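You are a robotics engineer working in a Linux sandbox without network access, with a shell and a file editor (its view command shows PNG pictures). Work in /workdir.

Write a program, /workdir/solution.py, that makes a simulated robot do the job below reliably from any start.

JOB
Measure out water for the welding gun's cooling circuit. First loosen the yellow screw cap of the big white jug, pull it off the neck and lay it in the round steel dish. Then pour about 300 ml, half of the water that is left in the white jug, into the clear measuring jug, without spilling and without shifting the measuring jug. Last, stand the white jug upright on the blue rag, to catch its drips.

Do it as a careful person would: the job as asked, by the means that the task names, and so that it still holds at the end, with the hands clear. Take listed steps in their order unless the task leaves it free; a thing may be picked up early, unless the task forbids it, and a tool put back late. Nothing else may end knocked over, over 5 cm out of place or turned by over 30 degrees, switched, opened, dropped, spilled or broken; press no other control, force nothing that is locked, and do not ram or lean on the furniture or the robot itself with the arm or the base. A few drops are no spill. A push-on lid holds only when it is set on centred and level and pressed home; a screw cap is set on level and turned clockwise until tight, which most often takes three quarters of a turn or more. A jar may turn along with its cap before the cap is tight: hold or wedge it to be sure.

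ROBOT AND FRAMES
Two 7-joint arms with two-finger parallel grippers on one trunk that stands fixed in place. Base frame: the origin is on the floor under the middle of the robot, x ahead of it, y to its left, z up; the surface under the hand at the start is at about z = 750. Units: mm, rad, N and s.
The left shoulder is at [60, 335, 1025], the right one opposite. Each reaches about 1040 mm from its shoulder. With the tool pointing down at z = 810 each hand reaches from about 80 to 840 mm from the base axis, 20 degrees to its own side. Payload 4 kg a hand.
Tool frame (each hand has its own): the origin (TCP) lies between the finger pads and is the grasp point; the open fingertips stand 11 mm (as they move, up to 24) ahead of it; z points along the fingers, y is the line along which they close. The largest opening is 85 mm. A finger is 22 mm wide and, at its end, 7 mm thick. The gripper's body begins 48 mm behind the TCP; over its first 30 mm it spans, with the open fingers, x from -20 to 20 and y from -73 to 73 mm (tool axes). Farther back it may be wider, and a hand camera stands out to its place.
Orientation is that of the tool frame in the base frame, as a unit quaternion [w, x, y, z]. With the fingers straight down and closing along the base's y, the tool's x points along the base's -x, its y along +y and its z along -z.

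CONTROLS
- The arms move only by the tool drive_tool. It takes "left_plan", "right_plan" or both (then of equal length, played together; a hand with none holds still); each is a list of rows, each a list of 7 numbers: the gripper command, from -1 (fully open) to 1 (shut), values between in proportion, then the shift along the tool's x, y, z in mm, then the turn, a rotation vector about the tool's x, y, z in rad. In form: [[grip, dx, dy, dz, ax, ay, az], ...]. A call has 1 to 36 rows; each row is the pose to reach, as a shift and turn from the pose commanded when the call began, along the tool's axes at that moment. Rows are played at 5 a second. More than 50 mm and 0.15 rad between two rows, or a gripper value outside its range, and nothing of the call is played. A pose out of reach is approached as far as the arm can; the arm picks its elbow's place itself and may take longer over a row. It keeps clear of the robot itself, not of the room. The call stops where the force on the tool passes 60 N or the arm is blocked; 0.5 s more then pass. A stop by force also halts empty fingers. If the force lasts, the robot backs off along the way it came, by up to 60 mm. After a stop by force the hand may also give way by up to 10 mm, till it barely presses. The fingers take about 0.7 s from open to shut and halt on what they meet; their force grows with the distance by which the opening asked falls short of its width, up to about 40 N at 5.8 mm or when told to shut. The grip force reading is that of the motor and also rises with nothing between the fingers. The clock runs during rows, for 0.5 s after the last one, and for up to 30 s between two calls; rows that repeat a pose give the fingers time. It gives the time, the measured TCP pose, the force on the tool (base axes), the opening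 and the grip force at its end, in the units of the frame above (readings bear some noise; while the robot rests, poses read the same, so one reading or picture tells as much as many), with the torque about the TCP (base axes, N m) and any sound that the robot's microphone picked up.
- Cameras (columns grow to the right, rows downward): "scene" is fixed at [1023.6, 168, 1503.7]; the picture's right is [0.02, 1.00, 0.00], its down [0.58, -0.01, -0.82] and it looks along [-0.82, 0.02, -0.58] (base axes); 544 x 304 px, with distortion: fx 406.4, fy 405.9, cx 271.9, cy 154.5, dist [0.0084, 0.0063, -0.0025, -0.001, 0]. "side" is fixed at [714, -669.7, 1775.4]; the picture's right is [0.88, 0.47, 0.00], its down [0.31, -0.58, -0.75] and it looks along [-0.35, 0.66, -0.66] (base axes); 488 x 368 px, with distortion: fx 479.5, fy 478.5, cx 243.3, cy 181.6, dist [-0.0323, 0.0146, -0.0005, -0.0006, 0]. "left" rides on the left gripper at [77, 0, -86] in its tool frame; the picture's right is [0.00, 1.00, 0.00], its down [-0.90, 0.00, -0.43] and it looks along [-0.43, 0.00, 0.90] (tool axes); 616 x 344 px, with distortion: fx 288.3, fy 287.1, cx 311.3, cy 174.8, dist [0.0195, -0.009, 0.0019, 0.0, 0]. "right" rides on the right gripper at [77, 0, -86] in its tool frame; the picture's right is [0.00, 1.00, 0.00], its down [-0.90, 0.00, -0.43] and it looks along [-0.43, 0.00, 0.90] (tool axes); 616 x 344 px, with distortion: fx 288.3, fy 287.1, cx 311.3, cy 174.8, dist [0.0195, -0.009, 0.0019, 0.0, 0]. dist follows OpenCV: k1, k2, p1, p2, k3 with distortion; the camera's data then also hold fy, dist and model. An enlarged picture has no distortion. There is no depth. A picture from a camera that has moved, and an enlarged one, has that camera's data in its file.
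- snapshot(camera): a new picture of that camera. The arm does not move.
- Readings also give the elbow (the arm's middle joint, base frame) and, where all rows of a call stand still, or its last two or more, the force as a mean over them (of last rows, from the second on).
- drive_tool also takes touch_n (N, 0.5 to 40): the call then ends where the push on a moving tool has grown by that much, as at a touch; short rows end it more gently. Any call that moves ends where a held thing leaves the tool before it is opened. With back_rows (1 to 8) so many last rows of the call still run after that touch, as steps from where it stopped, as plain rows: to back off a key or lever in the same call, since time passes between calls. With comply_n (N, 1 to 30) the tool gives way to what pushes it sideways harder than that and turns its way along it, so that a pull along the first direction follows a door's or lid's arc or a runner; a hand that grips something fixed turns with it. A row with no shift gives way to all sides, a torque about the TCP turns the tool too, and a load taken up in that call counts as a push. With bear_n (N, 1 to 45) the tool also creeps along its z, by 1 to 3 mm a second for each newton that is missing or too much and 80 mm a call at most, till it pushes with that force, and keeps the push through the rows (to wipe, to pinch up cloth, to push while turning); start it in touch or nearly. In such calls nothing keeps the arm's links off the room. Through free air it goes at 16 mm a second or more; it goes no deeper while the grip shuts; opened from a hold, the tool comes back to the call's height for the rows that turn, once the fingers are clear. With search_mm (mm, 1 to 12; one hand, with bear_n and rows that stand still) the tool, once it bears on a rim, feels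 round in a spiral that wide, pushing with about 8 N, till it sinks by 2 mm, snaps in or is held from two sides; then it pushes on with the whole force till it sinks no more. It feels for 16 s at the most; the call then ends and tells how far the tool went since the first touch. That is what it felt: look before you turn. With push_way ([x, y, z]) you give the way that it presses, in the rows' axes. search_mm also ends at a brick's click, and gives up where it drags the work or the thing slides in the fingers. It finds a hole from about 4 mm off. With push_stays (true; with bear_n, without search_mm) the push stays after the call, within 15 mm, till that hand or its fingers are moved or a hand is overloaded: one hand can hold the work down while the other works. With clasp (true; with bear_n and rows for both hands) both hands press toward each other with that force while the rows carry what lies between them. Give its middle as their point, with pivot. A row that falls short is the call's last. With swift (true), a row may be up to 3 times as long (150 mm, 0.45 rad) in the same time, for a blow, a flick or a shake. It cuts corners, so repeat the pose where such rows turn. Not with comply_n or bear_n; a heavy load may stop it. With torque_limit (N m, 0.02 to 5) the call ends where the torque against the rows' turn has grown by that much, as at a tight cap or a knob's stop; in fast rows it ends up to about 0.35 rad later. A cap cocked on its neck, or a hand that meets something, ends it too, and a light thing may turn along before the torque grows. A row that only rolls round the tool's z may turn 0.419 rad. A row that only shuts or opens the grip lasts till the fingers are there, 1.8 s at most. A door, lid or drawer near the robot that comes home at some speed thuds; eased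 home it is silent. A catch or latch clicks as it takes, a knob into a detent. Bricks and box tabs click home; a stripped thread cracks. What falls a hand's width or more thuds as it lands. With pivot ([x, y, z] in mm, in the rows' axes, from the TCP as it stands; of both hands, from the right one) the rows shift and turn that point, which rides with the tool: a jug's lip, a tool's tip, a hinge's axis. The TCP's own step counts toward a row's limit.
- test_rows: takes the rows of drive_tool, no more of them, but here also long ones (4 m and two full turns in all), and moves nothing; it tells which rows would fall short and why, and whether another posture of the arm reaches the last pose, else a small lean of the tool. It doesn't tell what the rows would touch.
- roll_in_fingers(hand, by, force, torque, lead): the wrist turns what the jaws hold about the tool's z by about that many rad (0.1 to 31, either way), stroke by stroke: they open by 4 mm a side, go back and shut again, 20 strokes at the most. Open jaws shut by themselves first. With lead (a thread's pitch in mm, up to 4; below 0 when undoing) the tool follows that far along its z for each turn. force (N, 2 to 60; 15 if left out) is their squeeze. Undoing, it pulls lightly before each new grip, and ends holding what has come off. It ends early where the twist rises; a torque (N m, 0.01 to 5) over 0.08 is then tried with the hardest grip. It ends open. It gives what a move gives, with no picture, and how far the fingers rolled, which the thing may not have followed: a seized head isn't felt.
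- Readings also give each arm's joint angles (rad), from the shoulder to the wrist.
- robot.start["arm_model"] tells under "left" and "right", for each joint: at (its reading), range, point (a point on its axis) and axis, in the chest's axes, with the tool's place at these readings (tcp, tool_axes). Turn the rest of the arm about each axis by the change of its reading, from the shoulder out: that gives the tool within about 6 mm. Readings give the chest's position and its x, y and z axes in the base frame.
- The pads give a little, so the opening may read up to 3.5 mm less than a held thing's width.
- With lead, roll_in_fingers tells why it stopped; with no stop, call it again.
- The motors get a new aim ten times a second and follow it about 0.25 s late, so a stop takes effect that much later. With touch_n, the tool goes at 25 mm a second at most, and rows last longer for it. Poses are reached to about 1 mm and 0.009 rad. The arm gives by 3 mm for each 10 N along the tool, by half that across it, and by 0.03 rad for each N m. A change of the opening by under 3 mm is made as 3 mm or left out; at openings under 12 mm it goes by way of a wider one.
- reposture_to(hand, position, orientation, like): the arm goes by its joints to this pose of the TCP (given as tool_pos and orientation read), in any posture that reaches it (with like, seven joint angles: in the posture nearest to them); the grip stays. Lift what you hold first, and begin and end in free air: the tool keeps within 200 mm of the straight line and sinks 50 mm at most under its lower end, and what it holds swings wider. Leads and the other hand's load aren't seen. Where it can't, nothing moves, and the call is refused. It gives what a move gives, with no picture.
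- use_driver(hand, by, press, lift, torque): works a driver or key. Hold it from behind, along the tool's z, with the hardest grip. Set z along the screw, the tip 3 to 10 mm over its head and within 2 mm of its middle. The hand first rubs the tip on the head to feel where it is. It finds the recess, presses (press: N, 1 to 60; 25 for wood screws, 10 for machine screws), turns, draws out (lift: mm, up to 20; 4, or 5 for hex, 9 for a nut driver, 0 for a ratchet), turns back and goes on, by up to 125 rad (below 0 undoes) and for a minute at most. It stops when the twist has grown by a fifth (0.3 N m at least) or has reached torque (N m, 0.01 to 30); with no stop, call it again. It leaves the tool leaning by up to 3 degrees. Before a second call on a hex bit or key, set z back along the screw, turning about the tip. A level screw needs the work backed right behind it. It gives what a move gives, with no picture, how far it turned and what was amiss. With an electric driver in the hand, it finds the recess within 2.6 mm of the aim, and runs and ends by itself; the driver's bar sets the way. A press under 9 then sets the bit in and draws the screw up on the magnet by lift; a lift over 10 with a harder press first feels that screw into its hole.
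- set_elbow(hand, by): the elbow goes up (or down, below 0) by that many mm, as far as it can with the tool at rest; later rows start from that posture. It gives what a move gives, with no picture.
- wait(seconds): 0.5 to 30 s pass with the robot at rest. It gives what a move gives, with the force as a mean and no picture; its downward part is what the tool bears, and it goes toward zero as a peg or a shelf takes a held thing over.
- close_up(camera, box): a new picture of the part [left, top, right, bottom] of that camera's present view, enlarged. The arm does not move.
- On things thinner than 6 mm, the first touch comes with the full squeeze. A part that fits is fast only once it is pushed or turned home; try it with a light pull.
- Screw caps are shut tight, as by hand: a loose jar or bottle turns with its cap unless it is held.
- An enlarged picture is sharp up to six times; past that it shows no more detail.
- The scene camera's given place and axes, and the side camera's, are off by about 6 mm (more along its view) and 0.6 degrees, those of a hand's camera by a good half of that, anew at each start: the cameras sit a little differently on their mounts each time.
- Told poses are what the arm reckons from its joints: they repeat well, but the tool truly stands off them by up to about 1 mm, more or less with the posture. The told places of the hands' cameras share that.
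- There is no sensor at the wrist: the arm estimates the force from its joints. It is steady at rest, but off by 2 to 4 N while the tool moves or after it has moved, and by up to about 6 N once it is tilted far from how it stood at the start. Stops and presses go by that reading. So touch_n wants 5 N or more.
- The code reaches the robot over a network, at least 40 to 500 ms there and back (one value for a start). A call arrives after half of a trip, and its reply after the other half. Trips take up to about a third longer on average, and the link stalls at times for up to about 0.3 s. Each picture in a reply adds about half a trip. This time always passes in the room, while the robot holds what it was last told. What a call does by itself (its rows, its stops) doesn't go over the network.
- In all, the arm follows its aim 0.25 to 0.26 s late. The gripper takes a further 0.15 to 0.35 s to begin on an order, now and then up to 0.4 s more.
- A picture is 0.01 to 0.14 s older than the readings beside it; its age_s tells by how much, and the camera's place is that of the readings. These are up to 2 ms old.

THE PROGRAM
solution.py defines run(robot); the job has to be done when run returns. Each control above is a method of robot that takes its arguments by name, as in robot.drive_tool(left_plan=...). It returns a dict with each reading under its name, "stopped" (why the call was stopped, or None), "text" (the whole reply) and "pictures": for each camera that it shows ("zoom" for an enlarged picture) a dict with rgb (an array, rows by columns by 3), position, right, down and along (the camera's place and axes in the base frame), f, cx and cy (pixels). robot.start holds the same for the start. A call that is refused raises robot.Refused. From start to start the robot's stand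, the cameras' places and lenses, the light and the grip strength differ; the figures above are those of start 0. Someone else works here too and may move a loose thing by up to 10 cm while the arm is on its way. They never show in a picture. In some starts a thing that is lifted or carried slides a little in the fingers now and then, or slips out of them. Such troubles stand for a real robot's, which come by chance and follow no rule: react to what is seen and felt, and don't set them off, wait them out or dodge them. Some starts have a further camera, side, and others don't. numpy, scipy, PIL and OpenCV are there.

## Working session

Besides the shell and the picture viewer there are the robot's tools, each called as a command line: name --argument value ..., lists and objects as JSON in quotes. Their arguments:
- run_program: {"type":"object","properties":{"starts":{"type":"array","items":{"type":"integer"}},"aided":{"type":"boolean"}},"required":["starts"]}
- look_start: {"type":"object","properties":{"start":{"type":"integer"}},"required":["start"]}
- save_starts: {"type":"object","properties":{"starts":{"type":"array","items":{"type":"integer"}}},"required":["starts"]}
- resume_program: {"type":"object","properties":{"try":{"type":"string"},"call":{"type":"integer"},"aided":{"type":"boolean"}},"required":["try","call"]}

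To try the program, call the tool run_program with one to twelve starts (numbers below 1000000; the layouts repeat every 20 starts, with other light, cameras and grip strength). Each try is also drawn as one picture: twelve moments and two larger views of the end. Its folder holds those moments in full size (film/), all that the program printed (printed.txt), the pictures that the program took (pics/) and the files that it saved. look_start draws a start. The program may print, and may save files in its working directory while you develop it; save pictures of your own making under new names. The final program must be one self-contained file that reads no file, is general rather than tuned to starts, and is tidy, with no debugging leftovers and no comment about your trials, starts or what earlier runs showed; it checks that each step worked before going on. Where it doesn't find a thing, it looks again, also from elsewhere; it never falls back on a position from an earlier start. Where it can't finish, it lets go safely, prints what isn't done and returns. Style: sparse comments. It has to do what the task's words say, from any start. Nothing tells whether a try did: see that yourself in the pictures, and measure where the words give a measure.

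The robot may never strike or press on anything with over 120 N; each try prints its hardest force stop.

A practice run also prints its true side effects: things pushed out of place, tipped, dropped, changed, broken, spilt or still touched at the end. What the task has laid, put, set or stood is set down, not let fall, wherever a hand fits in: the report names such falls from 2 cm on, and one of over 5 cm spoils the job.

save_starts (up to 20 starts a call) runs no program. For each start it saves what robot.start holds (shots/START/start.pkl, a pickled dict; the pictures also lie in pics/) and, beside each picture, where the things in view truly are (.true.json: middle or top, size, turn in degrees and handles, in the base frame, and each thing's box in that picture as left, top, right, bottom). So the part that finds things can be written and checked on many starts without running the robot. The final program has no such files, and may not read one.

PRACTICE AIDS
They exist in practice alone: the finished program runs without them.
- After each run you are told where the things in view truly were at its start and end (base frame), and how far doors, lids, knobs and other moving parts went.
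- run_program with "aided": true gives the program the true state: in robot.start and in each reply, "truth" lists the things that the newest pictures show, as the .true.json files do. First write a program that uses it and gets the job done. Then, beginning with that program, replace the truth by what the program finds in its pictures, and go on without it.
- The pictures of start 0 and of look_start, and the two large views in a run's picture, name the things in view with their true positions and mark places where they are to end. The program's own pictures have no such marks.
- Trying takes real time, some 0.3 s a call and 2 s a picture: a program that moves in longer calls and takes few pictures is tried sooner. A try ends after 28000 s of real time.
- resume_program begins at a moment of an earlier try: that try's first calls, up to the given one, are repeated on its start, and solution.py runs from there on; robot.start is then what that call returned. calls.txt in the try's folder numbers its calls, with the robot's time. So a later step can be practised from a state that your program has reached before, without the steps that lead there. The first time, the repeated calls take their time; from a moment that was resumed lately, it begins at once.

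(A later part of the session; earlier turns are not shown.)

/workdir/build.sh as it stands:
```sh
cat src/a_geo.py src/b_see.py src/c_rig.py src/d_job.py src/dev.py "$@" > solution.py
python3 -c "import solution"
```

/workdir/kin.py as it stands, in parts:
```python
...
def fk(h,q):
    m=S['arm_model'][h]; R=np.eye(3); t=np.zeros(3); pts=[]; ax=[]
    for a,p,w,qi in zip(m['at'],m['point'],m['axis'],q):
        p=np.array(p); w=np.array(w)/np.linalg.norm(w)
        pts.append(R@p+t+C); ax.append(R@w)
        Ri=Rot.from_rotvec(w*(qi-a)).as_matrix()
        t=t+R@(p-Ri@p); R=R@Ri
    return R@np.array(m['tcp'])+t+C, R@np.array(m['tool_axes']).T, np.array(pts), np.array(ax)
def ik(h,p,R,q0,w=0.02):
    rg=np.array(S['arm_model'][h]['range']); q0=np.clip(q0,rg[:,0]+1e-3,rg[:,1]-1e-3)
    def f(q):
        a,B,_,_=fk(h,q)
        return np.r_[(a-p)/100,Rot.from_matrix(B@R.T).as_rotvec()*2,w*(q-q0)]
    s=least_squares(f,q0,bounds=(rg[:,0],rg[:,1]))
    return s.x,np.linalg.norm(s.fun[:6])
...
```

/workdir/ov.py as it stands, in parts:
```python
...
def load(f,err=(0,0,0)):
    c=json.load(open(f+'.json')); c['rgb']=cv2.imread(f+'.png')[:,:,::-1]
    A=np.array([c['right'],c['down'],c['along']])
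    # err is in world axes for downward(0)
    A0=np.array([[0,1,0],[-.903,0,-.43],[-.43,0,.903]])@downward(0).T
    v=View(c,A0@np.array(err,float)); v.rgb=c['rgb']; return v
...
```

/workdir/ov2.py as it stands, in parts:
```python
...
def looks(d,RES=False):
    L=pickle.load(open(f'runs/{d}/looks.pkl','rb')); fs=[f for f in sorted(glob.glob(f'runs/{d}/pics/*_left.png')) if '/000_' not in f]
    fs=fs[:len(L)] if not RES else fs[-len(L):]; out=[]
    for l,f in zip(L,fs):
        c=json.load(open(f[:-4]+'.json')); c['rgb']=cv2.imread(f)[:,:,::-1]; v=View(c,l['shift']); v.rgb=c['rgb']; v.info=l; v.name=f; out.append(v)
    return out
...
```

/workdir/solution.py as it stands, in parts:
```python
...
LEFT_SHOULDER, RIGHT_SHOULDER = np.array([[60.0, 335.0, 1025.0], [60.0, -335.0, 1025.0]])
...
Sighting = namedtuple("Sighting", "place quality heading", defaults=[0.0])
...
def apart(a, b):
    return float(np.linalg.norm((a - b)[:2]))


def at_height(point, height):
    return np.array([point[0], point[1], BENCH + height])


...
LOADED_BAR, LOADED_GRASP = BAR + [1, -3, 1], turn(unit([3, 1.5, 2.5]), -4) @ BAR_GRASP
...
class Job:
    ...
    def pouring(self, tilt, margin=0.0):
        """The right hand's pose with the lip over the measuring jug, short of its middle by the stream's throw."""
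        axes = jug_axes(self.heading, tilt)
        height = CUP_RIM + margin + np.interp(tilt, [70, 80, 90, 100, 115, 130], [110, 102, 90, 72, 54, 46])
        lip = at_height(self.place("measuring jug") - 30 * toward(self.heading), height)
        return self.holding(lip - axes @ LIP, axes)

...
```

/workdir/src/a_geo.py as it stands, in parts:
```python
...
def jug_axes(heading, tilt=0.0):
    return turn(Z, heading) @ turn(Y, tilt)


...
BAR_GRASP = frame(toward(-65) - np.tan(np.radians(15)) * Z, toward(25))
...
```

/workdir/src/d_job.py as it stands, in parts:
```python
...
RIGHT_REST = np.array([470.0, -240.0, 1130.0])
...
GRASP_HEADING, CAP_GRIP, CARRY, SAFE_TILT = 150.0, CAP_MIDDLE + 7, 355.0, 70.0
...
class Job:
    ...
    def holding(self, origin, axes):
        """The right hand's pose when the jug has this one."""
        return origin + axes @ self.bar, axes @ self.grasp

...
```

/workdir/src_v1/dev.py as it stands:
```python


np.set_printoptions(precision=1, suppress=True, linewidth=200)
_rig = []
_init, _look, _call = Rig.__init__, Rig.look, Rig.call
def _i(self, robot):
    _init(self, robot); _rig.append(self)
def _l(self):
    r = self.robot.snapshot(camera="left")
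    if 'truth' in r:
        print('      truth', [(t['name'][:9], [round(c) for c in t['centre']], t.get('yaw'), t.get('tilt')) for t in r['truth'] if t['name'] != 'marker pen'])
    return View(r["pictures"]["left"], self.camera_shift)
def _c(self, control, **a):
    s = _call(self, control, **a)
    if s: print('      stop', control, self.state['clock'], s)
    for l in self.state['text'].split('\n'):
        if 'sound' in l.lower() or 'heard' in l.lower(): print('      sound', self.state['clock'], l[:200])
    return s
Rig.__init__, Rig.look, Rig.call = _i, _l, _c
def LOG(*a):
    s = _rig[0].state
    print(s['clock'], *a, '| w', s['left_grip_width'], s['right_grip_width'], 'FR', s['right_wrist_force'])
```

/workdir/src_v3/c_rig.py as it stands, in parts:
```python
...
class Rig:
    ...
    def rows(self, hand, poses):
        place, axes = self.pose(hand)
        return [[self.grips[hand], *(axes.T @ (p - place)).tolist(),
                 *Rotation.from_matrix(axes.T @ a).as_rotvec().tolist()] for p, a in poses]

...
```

```bash
cd /workdir; cat > k7.py <<'E'
import kin, builtins
from solution import *
print=builtins.print
np.set_printoptions(precision=2,suppress=True,linewidth=170)
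class J(Job):
    def __init__(s): s.bar,s.grasp=LOADED_BAR,LOADED_GRASP; s.seen={}
j=J(); cup=at_height([425,384],0); j.seen['measuring jug']=Sighting(cup,1); j.heading=np.clip(160 - 0.26 * (apart(cup, RIGHT_SHOULDER) - 785), 135, 165); print(j.heading)
q=np.array([0.70, 0.70, -0.27, 1.35, -2.12, 0.03, 0.47])
for t in range(70,136,3):
    p,A=j.pouring(t); q,e=kin.ik('right',p,A,q); pts=kin.fk('right',q)[2]
    print(t,q,round(e,3),p.round(),pts[5].round(),pts[3].round(),np.linalg.norm(pts[5]-RIGHT_SHOULDER).round(), A[:,2])
E
python3 k7.py
```

```text
154.45130909065995
70 [ 0.73  0.72 -0.21  1.38 -2.15  0.11  0.49] 0.0 [ 561.  322. 1056.] [ 422.   79. 1187.] [ 271. -150. 1341.] 573.0 [ 0.45  0.79 -0.42]
73 [ 0.8   0.71 -0.11  1.39 -2.2   0.13  0.52] 0.0 [ 558.  324. 1060.] [ 414.   83. 1190.] [ 253. -138. 1346.] 572.0 [ 0.47  0.78 -0.42]
76 [ 0.88  0.69 -0.01  1.4  -2.25  0.15  0.56] 0.0 [ 555.  325. 1063.] [ 405.   87. 1192.] [ 236. -127. 1349.] 570.0 [ 0.49  0.77 -0.42]
79 [ 0.95  0.68  0.09  1.41 -2.29  0.16  0.59] 0.0 [ 552.  327. 1067.] [ 395.   92. 1193.] [ 219. -116. 1350.] 568.0 [ 0.51  0.76 -0.41]
82 [ 1.03  0.68  0.2   1.42 -2.34  0.18  0.63] 0.0 [ 549.  328. 1069.] [ 386.   96. 1193.] [ 202. -105. 1351.] 566.0 [ 0.52  0.75 -0.4 ]
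85 [ 1.11  0.69  0.3   1.44 -2.39  0.19  0.67] 0.0 [ 545.  330. 1071.] [ 376.  101. 1193.] [ 185.  -93. 1349.] 564.0 [ 0.54  0.74 -0.39]
88 [ 1.18  0.69  0.39  1.45 -2.44  0.2   0.71] 0.0 [ 541.  332. 1073.] [ 367.  105. 1191.] [ 168.  -82. 1347.] 562.0 [ 0.56  0.73 -0.38]
91 [ 1.26  0.71  0.49  1.46 -2.49  0.22  0.75] 0.0 [ 537.  334. 1073.] [ 357.  110. 1189.] [ 151.  -70. 1343.] 559.0 [ 0.58  0.72 -0.37]
94 [ 1.33  0.73  0.58  1.47 -2.54  0.24  0.79] 0.0 [ 532.  336. 1073.] [ 347.  115. 1184.] [ 134.  -58. 1337.] 557.0 [ 0.6   0.72 -0.36]
97 [ 1.4   0.75  0.67  1.49 -2.58  0.25  0.82] 0.0 [ 528.  338. 1072.] [ 337.  119. 1180.] [ 117.  -46. 1330.] 554.0 [ 0.61  0.71 -0.35]
100 [ 1.46  0.78  0.75  1.5  -2.63  0.27  0.85] 0.0 [ 523.  341. 1070.] [ 328.  124. 1174.] [ 100.  -35. 1322.] 552.0 [ 0.63  0.7  -0.34]
103 [ 1.52  0.8   0.82  1.51 -2.66  0.27  0.88] 0.0 [ 518.  343. 1071.] [ 318.  129. 1170.] [  84.  -25. 1313.] 550.0 [ 0.65  0.69 -0.32]
106 [ 1.57  0.84  0.89  1.52 -2.7   0.28  0.9 ] 0.0 [ 513.  345. 1071.] [ 308.  133. 1165.] [  68.  -15. 1303.] 548.0 [ 0.66  0.69 -0.31]
109 [ 1.62  0.87  0.96  1.53 -2.73  0.29  0.92] 0.0 [ 507.  348. 1070.] [ 298.  138. 1160.] [  52.   -5. 1292.] 547.0 [ 0.67  0.68 -0.29]
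112 [ 1.67  0.91  1.02  1.53 -2.76  0.3   0.94] 0.0 [ 502.  351. 1070.] [ 289.  143. 1154.] [  36.    4. 1280.] 545.0 [ 0.69  0.67 -0.27]
115 [ 1.71  0.95  1.08  1.54 -2.79  0.3   0.96] 0.0 [ 496.  353. 1069.] [ 279.  147. 1148.] [  21.   12. 1267.] 544.0 [ 0.7   0.67 -0.26]
118 [ 1.75  0.98  1.13  1.54 -2.81  0.3   0.97] 0.0 [ 490.  356. 1070.] [ 270.  152. 1143.] [   7.   19. 1254.] 543.0 [ 0.71  0.66 -0.24]
121 [ 1.78  1.02  1.18  1.55 -2.84  0.3   0.99] 0.0 [ 484.  359. 1070.] [ 261.  156. 1137.] [  -6.   26. 1240.] 542.0 [ 0.72  0.66 -0.22]
124 [ 1.81  1.06  1.23  1.55 -2.86  0.3   1.  ] 0.0 [ 479.  362. 1070.] [ 252.  160. 1131.] [ -19.   32. 1225.] 542.0 [ 0.73  0.65 -0.2 ]
127 [ 1.84  1.1   1.27  1.55 -2.88  0.3   1.01] 0.0 [ 472.  365. 1070.] [ 243.  164. 1125.] [ -32.   37. 1209.] 541.0 [ 0.74  0.65 -0.18]
130 [ 1.87  1.15  1.32  1.55 -2.9   0.29  1.02] 0.0 [ 466.  368. 1069.] [ 234.  169. 1117.] [ -43.   42. 1193.] 541.0 [ 0.75  0.64 -0.16]
133 [ 1.89  1.19  1.36  1.55 -2.91  0.29  1.03] 0.0 [ 460.  370. 1070.] [ 226.  172. 1112.] [ -54.   46. 1177.] 541.0 [ 0.76  0.64 -0.14]
```

```bash
cd /workdir; cat > src/x1.py <<'E'
def run(robot):
    import builtins
    j = Job(robot); rig = j.rig; rig.grips['right'] = 1.0
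    j.bar, j.grasp = LOADED_BAR, LOADED_GRASP
    j.seen['measuring jug'] = Sighting(at_height([425, 384], 0), 1); j.heading = 154.45
    builtins.print(rig.state['right_joint angles'], rig.state['right_elbow'], rig.state['left_joint angles'], rig.state['left_elbow'])
    r = robot.test_rows(right_plan=rig.rows('right', [j.pouring(t) for t in range(90, 136, 3)]))
    builtins.print(r['text'][:1500]); builtins.print([k for k in r])
E
sh build.sh src/x1.py
```

```text
(no output)
```

resume_program --try "018_start4" --call 55 --aided true

```text
start 4: the program ran to its end; ended at 155 s after 1 calls; force stops 0; side effects: water jug tipped; water jug is still touched; picture: runs/019_start4/film.png
truly, at the start (base frame, mm): deionised water jug middle [450.0, 100.0, 884.0], turned -90.0 degrees; measuring jug middle [445.0, 380.0, 822.0], turned 0.0 degrees; shop rag middle [413.0, -142.0, 753.0], its own corners [[316.0, -48.0, 753.0], [317.0, -233.0, 753.0], [503.0, -233.0, 755.0], [503.0, -48.0, 753.0]], 100% lying open; lid middle [450.0, 100.0, 1010.0], turned -90.0 degrees; marker pen middle [568.0, -140.0, 759.0], turned -95.0 degrees; worn electrode cap middle [630.0, -35.0, 761.0], turned -90.0 degrees; reinforcing bracket middle [610.0, 42.0, 775.0], turned -83.0 degrees; worn electrode cap middle [630.0, -125.0, 761.0], turned -90.0 degrees; worn electrode cap middle [650.0, -80.0, 761.0], turned -90.0 degrees
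truly, at the end (base frame, mm): deionised water jug middle [561.0, 325.0, 1004.0], turned -92.0 degrees; measuring jug middle [445.0, 380.0, 822.0], turned 0.0 degrees; shop rag middle [413.0, -142.0, 753.0], its own corners [[316.0, -48.0, 753.0], [317.0, -233.0, 753.0], [503.0, -233.0, 755.0], [503.0, -48.0, 753.0]], 100% lying open; lid middle [427.0, 581.0, 775.0], turned -90.0 degrees; parts dish middle [420.0, 580.0, 771.0], turned -90.0 degrees; blue air valve middle [465.0, 805.0, 832.0], turned to 0.0 degrees (shut 0.0, open 90.0); wire brush middle [575.0, 470.0, 770.0], turned -86.0 degrees; reinforcing bracket middle [606.0, 258.0, 775.0], turned -86.0 degrees; reinforcing bracket middle [610.0, 186.0, 775.0], turned -96.0 degrees; green cooling water valve middle [560.0, 805.0, 832.0], turned to 0.0 degrees (shut 0.0, open 90.0); blue bracket tray middle [610.0, 150.0, 759.0], turned -90.0 degrees; reinforcing bracket middle [606.0, 114.0, 775.0], turned -88.0 degrees; reinforcing bracket middle [610.0, 42.0, 775.0], turned -83.0 degrees
truly, parts that move: clamp switch turns from 0 (shut) to 60 (open) degrees: 0 at the start, 0 to 0 on the way, 0 at the end; blue reset button slides from 0 (shut) to 4 (open) mm: -0 at the start, -0 to -0 on the way, -0 at the end; yellow toggle lever turns from 0 (shut) to 60 (open) degrees: -0.1 at the start, -0.1 to -0.1 on the way, -0.1 at the end; green cooling water valve turns from 0 (shut) to 90 (open) degrees: 0 at the start, 0 to 0 on the way, 0 at the end; blue air valve turns from 0 (shut) to 90 (open) degrees: 0 at the start, 0 to 0 on the way, 0 at the end
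[1.246, 0.703, 0.482, 1.457, -2.435, 0.22, 0.691] [153.0, -71.9, 1344.1] [-1.573, 0.623, -0.593, 1.621, -0.361, 1.461, -0.915] [52.9, 571.9, 1368.9]
every row is in reach
['stopped', 'text', 'every row is in reach', 'truth', 'pictures']
```

```bash
cd /workdir; ls runs/018_start4/film | head -30; python3 - <<'E'
import pickle,numpy as np
np.set_printoptions(precision=1,suppress=True)
L=pickle.load(open('runs/018_start4/looks.pkl','rb'))
for l in L:
    if 174<l['clock']<184 or 288<l['clock']<298: print(l['clock'],l['right'][0],l['right'][1][:,2]*100)
E
awk '$2>174 && $2<186' runs/018_start4/calls.txt | tr '\n' ';'
```

```text
00_0s.png
01_36s.png
02_93s.png
03_116s.png
04_157s.png
05_195s.png
06_233s.png
07_293s.png
08_365s.png
09_455s.png
10_566s.png
11_664s.png
175.4 [ 501.7  350.8 1069.4] [ 68.5  67.5 -27.4]
176.9 [ 499.5  352.6 1067.5] [ 69.6  66.8 -26.5]
178.4 [ 497.   353.  1069.1] [ 69.8  66.7 -26. ]
179.5 [ 497.   352.8 1069.2] [ 69.7  66.8 -25.9]
180.6 [ 496.9  352.9 1069.1] [ 69.8  66.8 -25.9]
181.6 [ 496.9  352.8 1069.2] [ 69.8  66.8 -25.9]
182.7 [ 496.9  352.9 1069.2] [ 69.8  66.8 -25.9]
288.4 [ 503.6  350.4 1070.4] [ 70.1  67.  -24.4]
289.5 [ 503.7  350.3 1070.5] [ 70.1  67.  -24.4]
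290.6 [ 503.7  350.3 1070.4] [ 70.1  67.  -24.4]
291.6 [ 503.7  350.3 1070.5] [ 70.1  67.  -24.4]
292.7 [ 503.7  350.3 1070.4] [ 70.1  67.  -24.4]
293.8 [ 503.7  350.3 1070.4] [ 70.1  67.  -24.4]
294.9 [ 503.7  350.4 1070.4] [ 69.9  67.2 -24.4]
88 175.4 s drive_tool;89 175.5 s snapshot;90 176.9 s drive_tool;91 177.0 s snapshot;92 178.4 s drive_tool;93 178.6 s snapshot;94 179.5 s drive_tool;95 179.6 s snapshot;96 180.6 s drive_tool;97 180.7 s snapshot;98 181.6 s drive_tool;99 181.7 s snapshot;100 182.7 s drive_tool;101 182.8 s snapshot;102 183.8 s drive_tool;103 185.4 s drive_tool;
```

View /workdir/runs/018_start4/film.png

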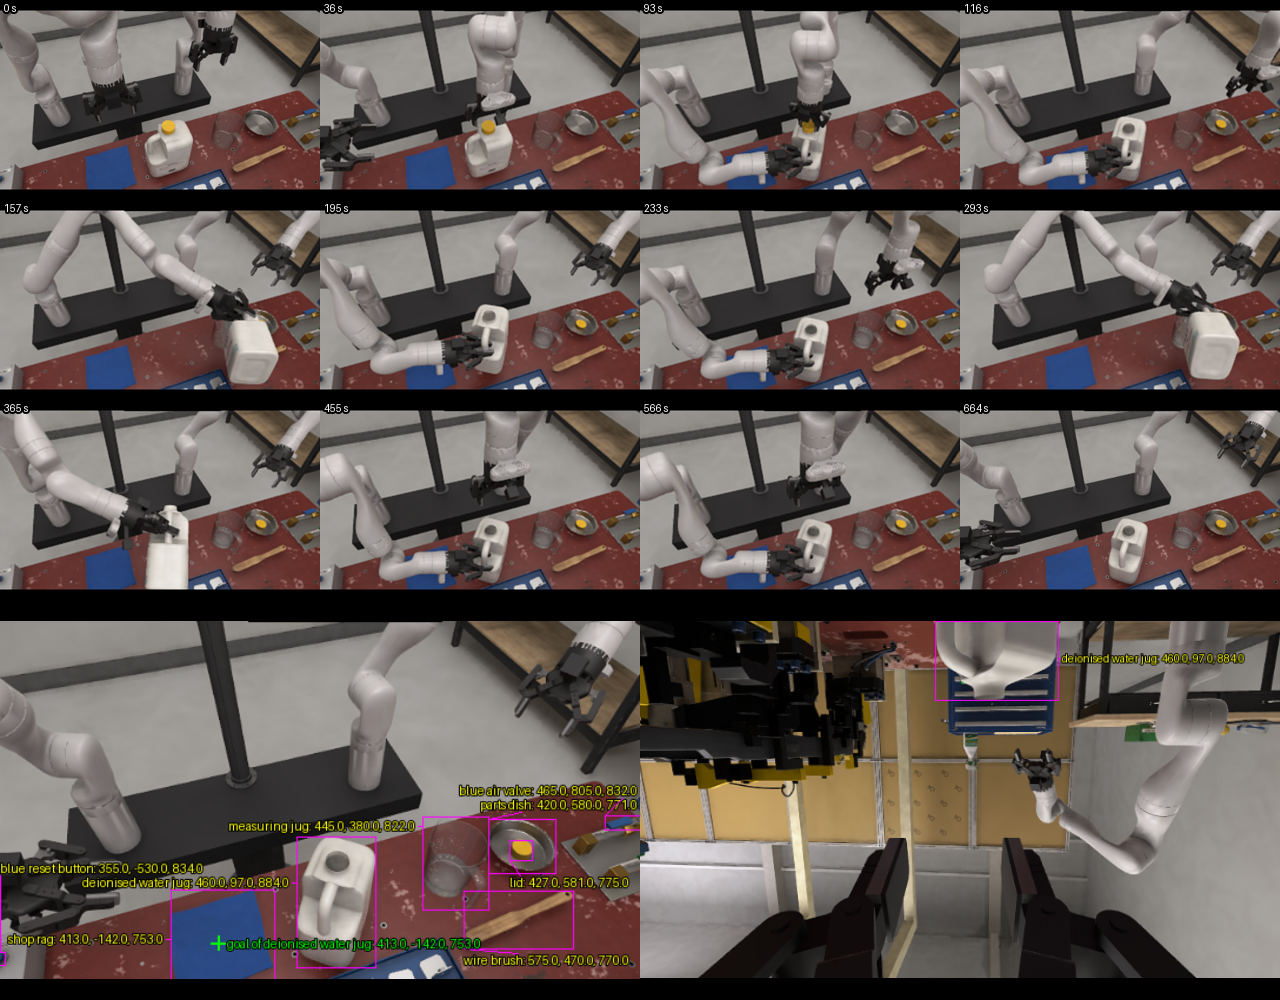

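```bash
cd /workdir; cat > k8.py <<'E'
import kin, builtins,sys
from solution import *
from scipy.optimize import least_squares
print=builtins.print
np.set_printoptions(precision=2,suppress=True,linewidth=170)
class J(Job):
    def __init__(s): s.bar,s.grasp=LOADED_BAR,LOADED_GRASP; s.seen={}
def job(c,H=None):
    j=J(); cup=at_height(c,0); j.seen['measuring jug']=Sighting(cup,1); j.heading=H or np.clip(160 - 0.26 * (apart(cup, RIGHT_SHOULDER) - 785), 135, 165); return j
def ik3(p,A,q0,q3):
    def f(q):
        a,B,_,_=kin.fk('right',q); return np.r_[(a-p)/100,Rotation.from_matrix(B@A.T).as_rotvec()*2,q[2]-q3,0.001*(q-q0)]
    s=least_squares(f,q0); return s.x,np.linalg.norm(s.fun[:6])
if __name__=='__main__':
  j=job([425,384])
  for t in (70,90,110,130):
    p,A=j.pouring(t); q=np.array([1.246, 0.703, 0.482, 1.457, -2.435, 0.22, 0.691]); print('tilt',t)
    for q3 in (1,0.5,0.25,0,-0.25,-0.5,-0.75,-1,-1.3):
        q,e=ik3(p,A,q,q3); print('  ',q,round(e,2),kin.fk('right',q)[2][3].round())
E
sh build.sh; python3 k8.py
```

```text
tilt 70
   [ 1.35  0.88  1.    1.41 -2.01  0.72 -0.31] 0.0 [ 139.  -11. 1288.]
   [ 1.12  0.74  0.5   1.4  -1.92  0.44 -0.1 ] 0.0 [ 190.  -75. 1333.]
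   [ 0.99  0.71  0.25  1.39 -1.91  0.32  0.02] 0.0 [ 217. -103. 1342.]
   [ 0.84  0.71  0.    1.39 -1.95  0.21  0.18] 0.0 [ 246. -129. 1344.]
   [ 0.7   0.73 -0.25  1.38 -2.25  0.1   0.61] 0.0 [ 276. -154. 1340.]
   [ 0.57  0.77 -0.5   1.37 -3.85  0.08  2.33] 0.0 [ 308. -178. 1329.]
   [ 0.46  0.84 -0.75  1.37 -4.32  0.2   2.95] 0.0 [ 342. -200. 1309.]
   [ 0.36  0.94 -1.    1.36 -4.36  0.35  3.16] 0.0 [ 377. -219. 1278.]
   [ 0.29  1.09 -1.3   1.36 -4.3   0.56  3.34] 0.0 [ 418. -234. 1224.]
tilt 90
   [ 1.5   0.85  1.    1.47 -2.12  0.47  0.08] 0.0 [  91.  -12. 1299.]
   [ 1.26  0.71  0.5   1.46 -2.41  0.23  0.65] 0.0 [ 151.  -70. 1343.]
   [ 1.12  0.68  0.25  1.45 -2.87  0.16  1.24] 0.0 [ 182.  -94. 1351.]
   [ 0.97  0.67  0.    1.44 -3.51  0.17  1.99] 0.0 [ 213. -117. 1353.]
   [ 0.82  0.69 -0.25  1.43 -3.91  0.24  2.51] 0.0 [ 246. -137. 1349.]
   [ 0.69  0.74 -0.5   1.43 -4.08  0.34  2.82] 0.0 [ 281. -157. 1339.]
   [ 0.56  0.81 -0.75  1.42 -4.14  0.46  3.02] 0.0 [ 318. -175. 1319.]
   [ 0.47  0.91 -1.    1.42 -4.14  0.6   3.19] 0.0 [ 356. -190. 1289.]
   [ 0.39  1.06 -1.3   1.42 -4.08  0.79  3.39] 0.0 [ 401. -200. 1234.]
tilt 110
   [ 1.64  0.89  1.    1.53 -2.71  0.3   0.88] 0.0 [  44.   -0. 1286.]
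   [ 1.4   0.74  0.5   1.52 -3.55  0.3   2.02] 0.0 [ 115.  -49. 1333.]
   [ 1.25  0.71  0.25  1.51 -3.79  0.37  2.38] 0.0 [ 151.  -70. 1343.]
   [ 1.1   0.7   0.    1.5  -3.91  0.45  2.63] 0.0 [ 187.  -89. 1345.]
   [ 0.96  0.72 -0.25  1.5  -3.97  0.54  2.82] 0.0 [ 224. -106. 1341.]
   [ 0.82  0.77 -0.5   1.49 -3.99  0.65  2.99] 0.0 [ 263. -122. 1329.]
   [ 0.69  0.84 -0.75  1.48 -3.98  0.76  3.14] 0.0 [ 304. -137. 1308.]
   [ 0.59  0.95 -1.    1.48 -3.94  0.89  3.3 ] 0.0 [ 346. -148. 1275.]
   [ 0.51  1.12 -1.3   1.48 -3.85  1.06  3.51] 0.0 [ 392. -154. 1215.]
tilt 130
   [ 1.77  0.97  1.    1.55 -3.56  0.32  1.92] 0.0 [  -1.   15. 1258.]
   [ 1.52  0.81  0.5   1.54 -3.92  0.52  2.6 ] 0.0 [  80.  -24. 1313.]
   [ 1.38  0.78  0.25  1.53 -3.97  0.63  2.79] 0.0 [ 121.  -40. 1324.]
   [ 1.23  0.77  0.    1.53 -3.97  0.73  2.93] 0.0 [ 162.  -55. 1327.]
   [ 1.09  0.79 -0.25  1.52 -3.96  0.84  3.07] 0.0 [ 204.  -69. 1322.]
   [ 0.95  0.84 -0.5   1.51 -3.92  0.94  3.2 ] 0.0 [ 247.  -81. 1308.]
   [ 0.82  0.92 -0.75  1.51 -3.86  1.05  3.34] 0.0 [ 290.  -92. 1284.]
   [ 0.72  1.03 -1.    1.5  -3.78  1.17  3.5 ] 0.0 [ 334. -100. 1247.]
   [ 0.64  1.2  -1.3   1.5  -3.65  1.31  3.72] 0.0 [ 378. -104. 1182.]
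```

```bash
cd /workdir; grep -h "over cup" runs/01[5-7]*/printed.txt | sed 's/|.*//' | head -20; cat > k9.py <<'E'
from k8 import *
def go(q,a,b,n=14):
    w=Rotation.from_matrix(b[1]@a[1].T).as_rotvec()
    for k in np.linspace(0,1,n+1)[1:]:
        q,e=kin.ik('right',a[0]+k*(b[0]-a[0]),Rotation.from_rotvec(k*w).as_matrix()@a[1],q)
    return q,e
def show(n,q,e=0): print('  ',n,q,round(e,2),kin.fk('right',q)[2][3].round())
def lower(q,pose,by):
    z=kin.fk('right',q)[2][3][2]
    while kin.fk('right',q)[2][3][2]>z-by and q[2]>-2.5: q,_=ik3(*pose,q,q[2]-0.05)
    return q
if __name__=='__main__':
 for jug,cup in (([450,100],[425,384]),([450,150],[425,434]),([400,100],[375,384])):
  for by in (0,60,120):
    j=job(cup); print(jug,cup,round(j.heading),by)
    rest=(RIGHT_REST, jug_axes(150) @ BAR_GRASP)
    q,e=kin.ik('right',*rest,np.array([-0.5, 0.5, 0, 1.8, -1.1, 1.6, -0.8]))
    g=j.holding(at_height(jug,0),jug_axes(150)); q,e=go(q,rest,g); 
    if not by: show('grasp',q,e)
    up=(at_height(g[0],CARRY),g[1]); q,e=go(q,g,up); ti=(up[0],jug_axes(j.heading,70)@j.grasp); q,e=go(q,up,ti); 
    q=lower(q,ti,by); show('tilted',q,e)
    p=j.pouring(70,20); q,e=go(q,ti,p,25); show('over',q,e)
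    for t in (90,110,130):
        p2=j.pouring(t); q,e=go(q,p,p2,10); p=p2; show(t,q,e)
E
python3 k9.py
```

```text
146.7 over cup [ 1.9 -0.5  1. ] [0.757, 0.695, -0.213, 1.363, -2.194, 0.051, 0.504] 
139.4 over cup [-0.1 -0.1  2.6] [0.634, 0.696, -0.436, 1.41, -1.984, 0.047, 0.443] 
155.4 over cup [ 0.9 -0.1  0. ] [0.232, 1.065, -1.182, 1.258, -2.042, -0.272, 0.827] 
158.4 over cup [-0.9 -0.3 -1.6] [1.237, 0.73, 0.375, 1.316, -2.684, -0.021, 0.546] 
146.9 over cup [ 2.5 -1.2  0.8] [0.688, 0.707, -0.3, 1.356, -2.073, 0.035, 0.443] 
139.7 over cup [-0.5  0.   0.3] [0.691, 0.682, -0.351, 1.419, -2.066, 0.075, 0.476] 
142.5 over cup [ 2.  -1.1  0.7] [1.171, 0.71, 0.295, 1.33, -2.712, 0.0, 0.635] 
156.0 over cup [-0.1  0.5  0.4] [1.112, 0.714, 0.25, 1.344, -2.613, 0.03, 0.567] 
138.2 over cup [0.585, 0.724, -0.501, 1.395, -1.925, 0.026, 0.431] 
143.0 over cup [1.129, 0.707, 0.258, 1.335, -2.69, 0.007, 0.642] 
129.7 over cup [0.677, 0.714, -0.298, 1.351, -2.028, 0.047, 0.396] 
141.0 over cup [0.59, 0.719, -0.492, 1.393, -1.876, 0.028, 0.372] 
138.9 over cup [0.649, 0.719, -0.354, 1.344, -2.014, 0.012, 0.414] 
146.5 over cup [0.635, 0.702, -0.431, 1.4, -1.967, 0.045, 0.424] 
148.1 over cup [0.586, 0.733, -0.438, 1.349, -1.897, 0.01, 0.361] 
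150.6 over cup [0.597, 0.716, -0.487, 1.395, -1.902, 0.023, 0.394] 
156.1 over cup [0.653, 0.717, -0.349, 1.349, -2.054, 0.021, 0.449] 
150.3 over cup [0.627, 0.707, -0.428, 1.396, -1.993, 0.044, 0.457] 
138.4 over cup [0.71, 0.707, -0.267, 1.349, -2.162, 0.031, 0.501] 
227.2 over cup [0.742, 0.698, -0.204, 1.356, -1.955, 0.068, 0.267] 
[450, 100] [425, 384] 154 0
   grasp [ 0.06  0.95 -0.24  1.93 -1.8   1.1  -0.22] 0.0 [ 402. -314. 1269.]
   tilted [ 0.27  0.26 -0.23  1.99 -1.84  0.5   0.33] 0.0 [ 164. -307. 1432.]
   over [ 0.65  0.72 -0.36  1.35 -2.03  0.02  0.43] 0.0 [ 283. -168. 1343.]
   90 [ 1.25  0.7   0.48  1.46 -2.43  0.22  0.68] 0.0 [ 153.  -72. 1344.]
   110 [ 1.64  0.89  1.    1.53 -2.71  0.3   0.88] 0.0 [  44.   -0. 1286.]
   130 [ 1.87  1.16  1.33  1.55 -2.87  0.3   0.98] 0.0 [ -45.   43. 1189.]
[450, 100] [425, 384] 154 60
   tilted [-0.45  0.65 -1.38  1.97 -4.09  0.15  2.86] 0.0 [ 280. -448. 1364.]
   over [ 0.63  0.73 -0.39  1.35 -3.05  0.01  1.47] 0.0 [ 288. -172. 1341.]
   90 [ 1.07  0.68  0.18  1.45 -3.05  0.16  1.45] 0.0 [ 191. -101. 1352.]
   110 [ 1.56  0.82  0.81  1.52 -3.05  0.26  1.35] 0.0 [  71.  -21. 1310.]
   130 [ 1.85  1.1   1.25  1.55 -3.05  0.28  1.23] 0.0 [ -36.   36. 1209.]
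[450, 100] [425, 384] 154 120
   tilted [-0.46  0.88 -1.63  1.97 -4.4   0.45  3.31] 0.0 [ 343. -483. 1297.]
   over [ 0.63  0.73 -0.39  1.35 -3.05  0.01  1.47] 0.0 [ 288. -172. 1341.]
   90 [ 1.07  0.68  0.18  1.45 -3.05  0.16  1.45] 0.0 [ 191. -101. 1352.]
   110 [ 1.56  0.82  0.81  1.52 -3.05  0.26  1.35] 0.0 [  71.  -21. 1310.]
   130 [ 1.85  1.1   1.25  1.55 -3.05  0.28  1.23] 0.0 [ -36.   36. 1209.]
[450, 150] [425, 434] 143 0
   grasp [ 0.16  0.97 -0.27  1.88 -1.9   1.04 -0.22] 0.0 [ 402. -280. 1265.]
   tilted [ 0.89  0.26  0.21  1.98 -2.51  0.28  0.68] 0.0 [ 134. -247. 1431.]
   over [ 1.15  0.71  0.28  1.33 -2.74  0.01  0.68] 0.0 [ 177.  -81. 1343.]
   90 [ 1.5   0.82  0.74  1.33 -2.73 -0.03  0.68] 0.0 [  90.  -20. 1307.]
   110 [ 1.72  1.01  1.04  1.29 -2.69 -0.1   0.67] 0.0 [  17.   27. 1244.]
   130 [ 1.83  1.19  1.22  1.21 -2.62 -0.23  0.7 ] 0.0 [ -32.   52. 1176.]
[450, 150] [425, 434] 143 60
   tilted [-0.16  0.65 -1.34  1.95 -4.15  0.56  2.72] 0.0 [ 304. -379. 1365.]
   over [ 1.15  0.71  0.28  1.33 -3.05  0.01  0.99] 0.0 [ 178.  -81. 1343.]
   90 [ 1.5   0.83  0.75  1.33 -3.05 -0.02  0.98] 0.0 [  89.  -18. 1306.]
   110 [ 1.73  1.03  1.09  1.29 -3.02 -0.1   0.97] 0.0 [  11.   30. 1237.]
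   130 [ 1.85  1.23  1.31  1.21 -2.96 -0.21  0.97] 0.0 [ -40.   56. 1159.]
[450, 150] [425, 434] 143 120
   tilted [-0.18  0.87 -1.59  1.95 -4.21  0.83  2.95] 0.0 [ 371. -397. 1301.]
   over [ 1.15  0.71  0.28  1.33 -3.05  0.01  0.99] 0.0 [ 178.  -81. 1343.]
   90 [ 1.5   0.83  0.75  1.33 -3.05 -0.02  0.98] 0.0 [  89.  -18. 1306.]
   110 [ 1.73  1.03  1.09  1.29 -3.02 -0.1   0.97] 0.0 [  11.   30. 1237.]
   130 [ 1.85  1.23  1.31  1.21 -2.96 -0.21  0.97] 0.0 [ -40.   56. 1159.]
[400, 100] [375, 384] 160 0
   grasp [ 0.08  0.93 -0.25  2.09 -1.9   1.13 -0.07] 0.0 [ 395. -309. 1278.]
   tilted [ 0.22  0.2  -0.28  2.07 -1.78  0.57  0.32] 0.0 [ 143. -318. 1437.]
   over [ 0.63  0.71 -0.44  1.4  -1.96  0.04  0.43] 0.0 [ 283. -176. 1346.]
   90 [ 1.24  0.66  0.4   1.52 -2.47  0.26  0.8 ] 0.0 [ 149.  -86. 1356.]
   110 [ 1.67  0.82  0.92  1.61 -2.79  0.36  1.07] 0.0 [  36.  -20. 1308.]
   130 [ 1.93  1.08  1.26  1.65 -3.    0.39  1.2 ] 0.0 [ -63.   23. 1218.]
[400, 100] [375, 384] 160 60
   tilted [-0.52  0.61 -1.43  2.05 -3.68  0.08  2.46] 0.0 [ 258. -456. 1374.]
   over [ 0.59  0.72 -0.51  1.4  -3.05  0.01  1.56] 0.0 [ 293. -182. 1343.]
   90 [ 1.03  0.64  0.04  1.51 -3.05  0.19  1.55] 0.0 [ 195. -118. 1362.]
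   110 [ 1.58  0.75  0.73  1.61 -3.05  0.34  1.44] 0.0 [  66.  -40. 1329.]
   130 [ 1.92  1.06  1.23  1.65 -3.05  0.39  1.29] 0.0 [ -58.   20. 1227.]
[400, 100] [375, 384] 160 120
   tilted [-0.51  0.87 -1.68  2.05 -4.44  0.39  3.35] 0.0 [ 330. -495. 1302.]
   over [ 0.59  0.72 -0.51  1.4  -3.05  0.01  1.56] 0.0 [ 293. -182. 1343.]
   90 [ 1.03  0.64  0.04  1.51 -3.05  0.19  1.55] 0.0 [ 195. -118. 1362.]
   110 [ 1.58  0.75  0.73  1.61 -3.05  0.34  1.44] 0.0 [  66.  -40. 1329.]
   130 [ 1.92  1.06  1.23  1.65 -3.05  0.39  1.29] 0.0 [ -58.   20. 1227.]
```

```bash
cd /workdir; cat > k10.py <<'E'
from k9 import *
for jug,cup in (([450,100],[425,384]),([450,150],[425,434]),([400,100],[375,384]),([400,100],[300,320]),([450,150],[495,500]),([450,150],[520,400]),([400,100],[330,480])):
  for q3 in (-0.9,-1.3):
    j=job(cup); print(jug,cup,round(j.heading),q3)
    p=j.pouring(70,20); q,e=ik3(*p,np.array([0.45,0.9,-1.0,1.35,-1.1,-0.5,0]),q3); show('over',q,e)
    for t in (90,110,130,90,70):
        p2=j.pouring(t); q,e=go(q,p,p2,10); p=p2
        if t!=90: show(t,q,e)
    g=j.holding(at_height([420,-140],CARRY-160),jug_axes(170)); way=(g[0]-p[0])*170/apart(g[0],p[0]); p2=(at_height(p[0]+way,CARRY),p[1])
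    q,e=go(q,p,p2,10); q,e=go(q,p2,g,25); show('rag',q,e); p2=j.holding(at_height([420,-140],0),jug_axes(170)); q,e=go(q,g,p2); show('down',q,e)
E
python3 k10.py
```

```text
[450, 100] [425, 384] 154 -0.9
   over [ 0.4   0.87 -0.9   1.34 -1.38 -0.28  0.09] 0.0 [ 355. -214. 1301.]
   110 [ 0.68  0.85 -0.77  1.49 -0.83 -0.78  0.01] 0.0 [ 307. -138. 1306.]
   130 [ 0.87  0.88 -0.65  1.51 -0.75 -1.01  0.14] 0.0 [ 273.  -88. 1295.]
   70 [ 0.39  0.91 -0.93  1.36 -1.21 -0.3  -0.04] 0.0 [ 367. -214. 1289.]
   rag [-0.64  0.78 -0.7   1.54 -0.84  1.47 -1.04] 0.0 [ 291. -509. 1328.]
   down [-0.58  1.12 -0.6   1.61 -0.73  1.25 -0.72] 0.0 [ 372. -543. 1210.]
[450, 100] [425, 384] 154 -1.3
   over [ 0.29  1.06 -1.3   1.33 -1.24 -0.55  0.25] 0.0 [ 411. -234. 1237.]
   110 [ 0.57  0.98 -1.07  1.48 -0.78 -0.93  0.2 ] 0.0 [ 357. -151. 1263.]
   130 [ 0.75  0.99 -0.92  1.51 -0.67 -1.14  0.31] 0.0 [ 321.  -98. 1260.]
   70 [ 0.29  1.09 -1.3   1.36 -1.16 -0.56  0.19] 0.0 [ 418. -233. 1225.]
   rag [-0.75  1.63 -2.1   1.54 -2.59 -1.24  0.91] 0.0 [ 358. -627. 1006.]
   down [-0.81  1.96 -1.91  1.6  -2.39 -1.24  1.14] 0.0 [ 319. -624.  870.]
[450, 150] [425, 434] 143 -0.9
   over [ 0.56  0.88 -0.9   1.3  -1.23 -0.6  -0.19] 0.0 [ 336. -165. 1296.]
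   110 [ 0.93  0.92 -0.66  1.24 -1.08 -0.97  0.12] 0.0 [ 266.  -68. 1282.]
   130 [ 1.1   1.   -0.54  1.17 -1.02 -1.13  0.33] 0.0 [ 225.  -19. 1256.]
   70 [ 0.56  0.91 -0.9   1.33 -1.14 -0.6  -0.26] 0.0 [ 343. -162. 1287.]
   rag [-0.66  0.8  -0.76  1.54 -0.8   1.44 -1.07] 0.0 [ 290. -519. 1322.]
   down [-0.61  1.14 -0.65  1.61 -0.69  1.22 -0.76] 0.0 [ 369. -553. 1204.]
[450, 150] [425, 434] 143 -1.3
   over [ 0.46  1.07 -1.3   1.3  -1.06 -0.85 -0.02] 0.0 [ 393. -176. 1232.]
   110 [ 0.8   1.05 -1.01  1.24 -0.9  -1.15  0.25] 0.0 [ 317.  -75. 1240.]
   130 [ 0.99  1.09 -0.86  1.16 -0.83 -1.28  0.44] 0.0 [ 272.  -25. 1223.]
   70 [ 0.46  1.1  -1.29  1.33 -1.   -0.85 -0.07] 0.0 [ 398. -175. 1222.]
   rag [-0.71  1.68 -2.19  1.54 -2.5  -1.28  0.83] 0.0 [ 366. -616.  985.]
   down [-0.78  2.02 -2.    1.61 -2.31 -1.3   1.07] 0.0 [ 320. -609.  846.]
[400, 100] [375, 384] 160 -0.9
   over [ 0.41  0.84 -0.9   1.39 -1.38 -0.22  0.1 ] 0.0 [ 348. -213. 1309.]
   110 [ 0.67  0.84 -0.84  1.57 -0.77 -0.78 -0.01] 0.0 [ 308. -145. 1310.]
   130 [ 0.86  0.86 -0.71  1.61 -0.68 -1.03  0.11] 0.0 [ 272.  -95. 1302.]
   70 [ 0.39  0.89 -0.95  1.42 -1.19 -0.26 -0.04] 0.0 [ 363. -214. 1293.]
   rag [-0.64  0.78 -0.71  1.54 -0.83  1.46 -1.05] 0.0 [ 291. -510. 1327.]
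   down [-0.58  1.12 -0.61  1.61 -0.72  1.25 -0.73] 0.0 [ 372. -544. 1210.]
[400, 100] [375, 384] 160 -1.3
   over [ 0.3   1.04 -1.3   1.39 -1.27 -0.5   0.28] 0.0 [ 406. -232. 1243.]
   110 [ 0.57  0.97 -1.1   1.56 -0.74 -0.92  0.18] 0.0 [ 354. -154. 1269.]
   130 [ 0.75  0.97 -0.96  1.6  -0.62 -1.14  0.27] 0.0 [ 317. -102. 1268.]
   70 [ 0.3   1.07 -1.3   1.41 -1.18 -0.51  0.21] 0.0 [ 414. -231. 1230.]
   rag [-0.76  1.62 -2.08  1.54 -2.61 -1.23  0.92] 0.0 [ 356. -629. 1010.]
   down [-0.82  1.95 -1.89  1.6  -2.4  -1.23  1.15] 0.0 [ 318. -626.  874.]
[400, 100] [300, 320] 165 -0.9
   over [ 0.32  0.69 -0.9   1.68 -0.63 -0.16 -0.71] 0.0 [ 312. -256. 1353.]
   110 [ 0.75  0.61 -0.63  1.88 -0.6  -0.74 -0.4 ] 0.0 [ 239. -173. 1372.]
   130 [ 0.99  0.66 -0.52  1.93 -0.63 -1.05 -0.18] 0.0 [ 206. -121. 1359.]
   70 [ 0.3   0.74 -0.94  1.71 -0.59 -0.22 -0.7 ] 0.0 [ 331. -256. 1338.]
   rag [-0.8   0.96 -1.11  1.54 -0.56  1.28 -1.27] 0.0 [ 291. -581. 1272.]
   down [-0.74  1.29 -0.95  1.61 -0.41  1.09 -0.99] 0.0 [ 350. -608. 1148.]
[400, 100] [300, 320] 165 -1.3
   over [ 0.18  0.91 -1.3   1.68 -1.11 -0.43  0.01] 0.0 [ 385. -283. 1288.]
   110 [ 0.49  0.84 -1.14  1.87 -0.68 -0.98  0.  ] 0.0 [ 338. -192. 1309.]
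   130 [ 0.72  0.85 -0.98  1.92 -0.61 -1.25  0.12] 0.0 [ 299. -130. 1307.]
   70 [ 0.17  0.97 -1.32  1.7  -1.01 -0.47 -0.04] 0.0 [ 399. -281. 1269.]
   rag [-0.67  0.8  -0.77  1.54 -0.8   1.44 -1.07] 0.0 [ 290. -520. 1322.]
   down [-0.61  1.14 -0.65  1.61 -0.68  1.22 -0.76] 0.0 [ 369. -554. 1203.]
[450, 150] [495, 500] 135 -0.9
   over [ 0.72  1.05 -0.9   0.89 -1.36 -0.72  0.06] 0.0 [ 337.  -95. 1237.]
   110 [ 1.06  1.17 -0.67  0.65 -1.22 -0.99  0.48] 0.0 [ 256.    2. 1193.]
   130 [ 1.22  1.31 -0.57  0.39 -1.16 -1.06  0.78] 0.0 [ 205.   49. 1137.]
   70 [ 0.72  1.07 -0.88  0.93 -1.31 -0.7  -0.01] 0.0 [ 341.  -94. 1232.]
   rag [-0.76  1.62 -2.08  1.54 -2.61 -1.23  0.92] 0.0 [ 356. -629. 1011.]
   down [-0.82  1.95 -1.88  1.6  -2.41 -1.22  1.16] 0.0 [ 318. -627.  875.]
[450, 150] [495, 500] 135 -1.3
   over [ 0.66  1.19 -1.3   0.89 -1.07 -0.9   0.15] 0.0 [ 373. -100. 1188.]
   110 [ 1.    1.25 -1.03  0.64 -0.93 -1.1   0.55] 0.0 [ 283.   -2. 1164.]
   130 [ 1.19  1.35 -0.91  0.39 -0.86 -1.12  0.82] 0.0 [ 221.   47. 1121.]
   70 [ 0.65  1.21 -1.29  0.92 -1.03 -0.9   0.1 ] 0.0 [ 378. -101. 1179.]
   rag [-0.69  1.71 -2.25  1.54 -2.44 -1.32  0.78] 0.0 [ 373. -606.  970.]
   down [-0.76  2.07 -2.08  1.61 -2.25 -1.34  1.03] 0.0 [ 321. -597.  830.]
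[450, 150] [520, 400] 139 -0.9
   over [ 0.46  0.93 -0.9   1.21 -1.3  -0.54 -0.05] 0.0 [ 362. -190. 1282.]
   110 [ 0.8   0.95 -0.66  1.19 -1.07 -0.9   0.17] 0.0 [ 301.  -91. 1274.]
   130 [ 0.97  1.01 -0.53  1.13 -1.   -1.06  0.34] 0.0 [ 265.  -40. 1250.]
   70 [ 0.46  0.95 -0.89  1.24 -1.21 -0.53 -0.13] 0.0 [ 368. -188. 1274.]
   rag [-0.6   0.75 -0.63  1.54 -0.87  1.5  -1.01] 0.0 [ 292. -496. 1334.]
   down [-0.55  1.1  -0.54  1.62 -0.77  1.28 -0.69] 0.0 [ 376. -530. 1218.]
[450, 150] [520, 400] 139 -1.3
   over [ 0.37  1.1  -1.3   1.2  -1.11 -0.78  0.09] 0.0 [ 412. -206. 1221.]
   110 [ 0.68  1.07 -1.01  1.18 -0.89 -1.07  0.3 ] 0.0 [ 349. -105. 1231.]
   130 [ 0.86  1.11 -0.86  1.12 -0.81 -1.2   0.47] 0.0 [ 311.  -52. 1217.]
   70 [ 0.36  1.13 -1.29  1.23 -1.05 -0.78  0.04] 0.0 [ 417. -206. 1211.]
   rag [-0.72  1.67 -2.17  1.54 -2.52 -1.27  0.85] 0.0 [ 365. -618.  989.]
   down [-0.79  2.01 -1.99  1.61 -2.32 -1.29  1.08] 0.0 [ 319. -612.  850.]
[400, 100] [330, 480] 141 -0.9
   over [ 0.77  0.87 -0.9   1.32 -1.2  -0.82 -0.32] 0.0 [ 296. -114. 1299.]
   110 [ 1.14  0.98 -0.67  1.11 -1.16 -1.16  0.18] 0.0 [ 211.  -17. 1262.]
   130 [ 1.31  1.09 -0.55  0.95 -1.12 -1.27  0.45] 0.0 [ 162.   27. 1223.]
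   70 [ 0.77  0.9  -0.89  1.35 -1.15 -0.82 -0.38] 0.0 [ 301. -110. 1291.]
   rag [-0.71  0.84 -0.86  1.54 -0.74  1.39 -1.12] 0.0 [ 289. -537. 1310.]
   down [-0.65  1.18 -0.73  1.61 -0.62  1.18 -0.82] 0.0 [ 364. -570. 1190.]
[400, 100] [330, 480] 141 -1.3
   over [ 0.66  1.06 -1.3   1.32 -1.   -1.07 -0.17] 0.0 [ 354. -114. 1234.]
   110 [ 1.04  1.09 -1.    1.11 -0.94 -1.32  0.27] 0.0 [ 256.  -15. 1223.]
   130 [ 1.22  1.17 -0.86  0.95 -0.88 -1.4   0.53] 0.0 [ 200.   29. 1194.]
   70 [ 0.66  1.09 -1.29  1.34 -0.96 -1.07 -0.21] 0.0 [ 359. -111. 1224.]
   rag [-0.68  1.72 -2.26  1.54 -2.43 -1.32  0.77] 0.0 [ 374. -604.  967.]
   down [-0.75  2.07 -2.09  1.61 -2.24 -1.35  1.02] 0.0 [ 321. -595.  827.]
```

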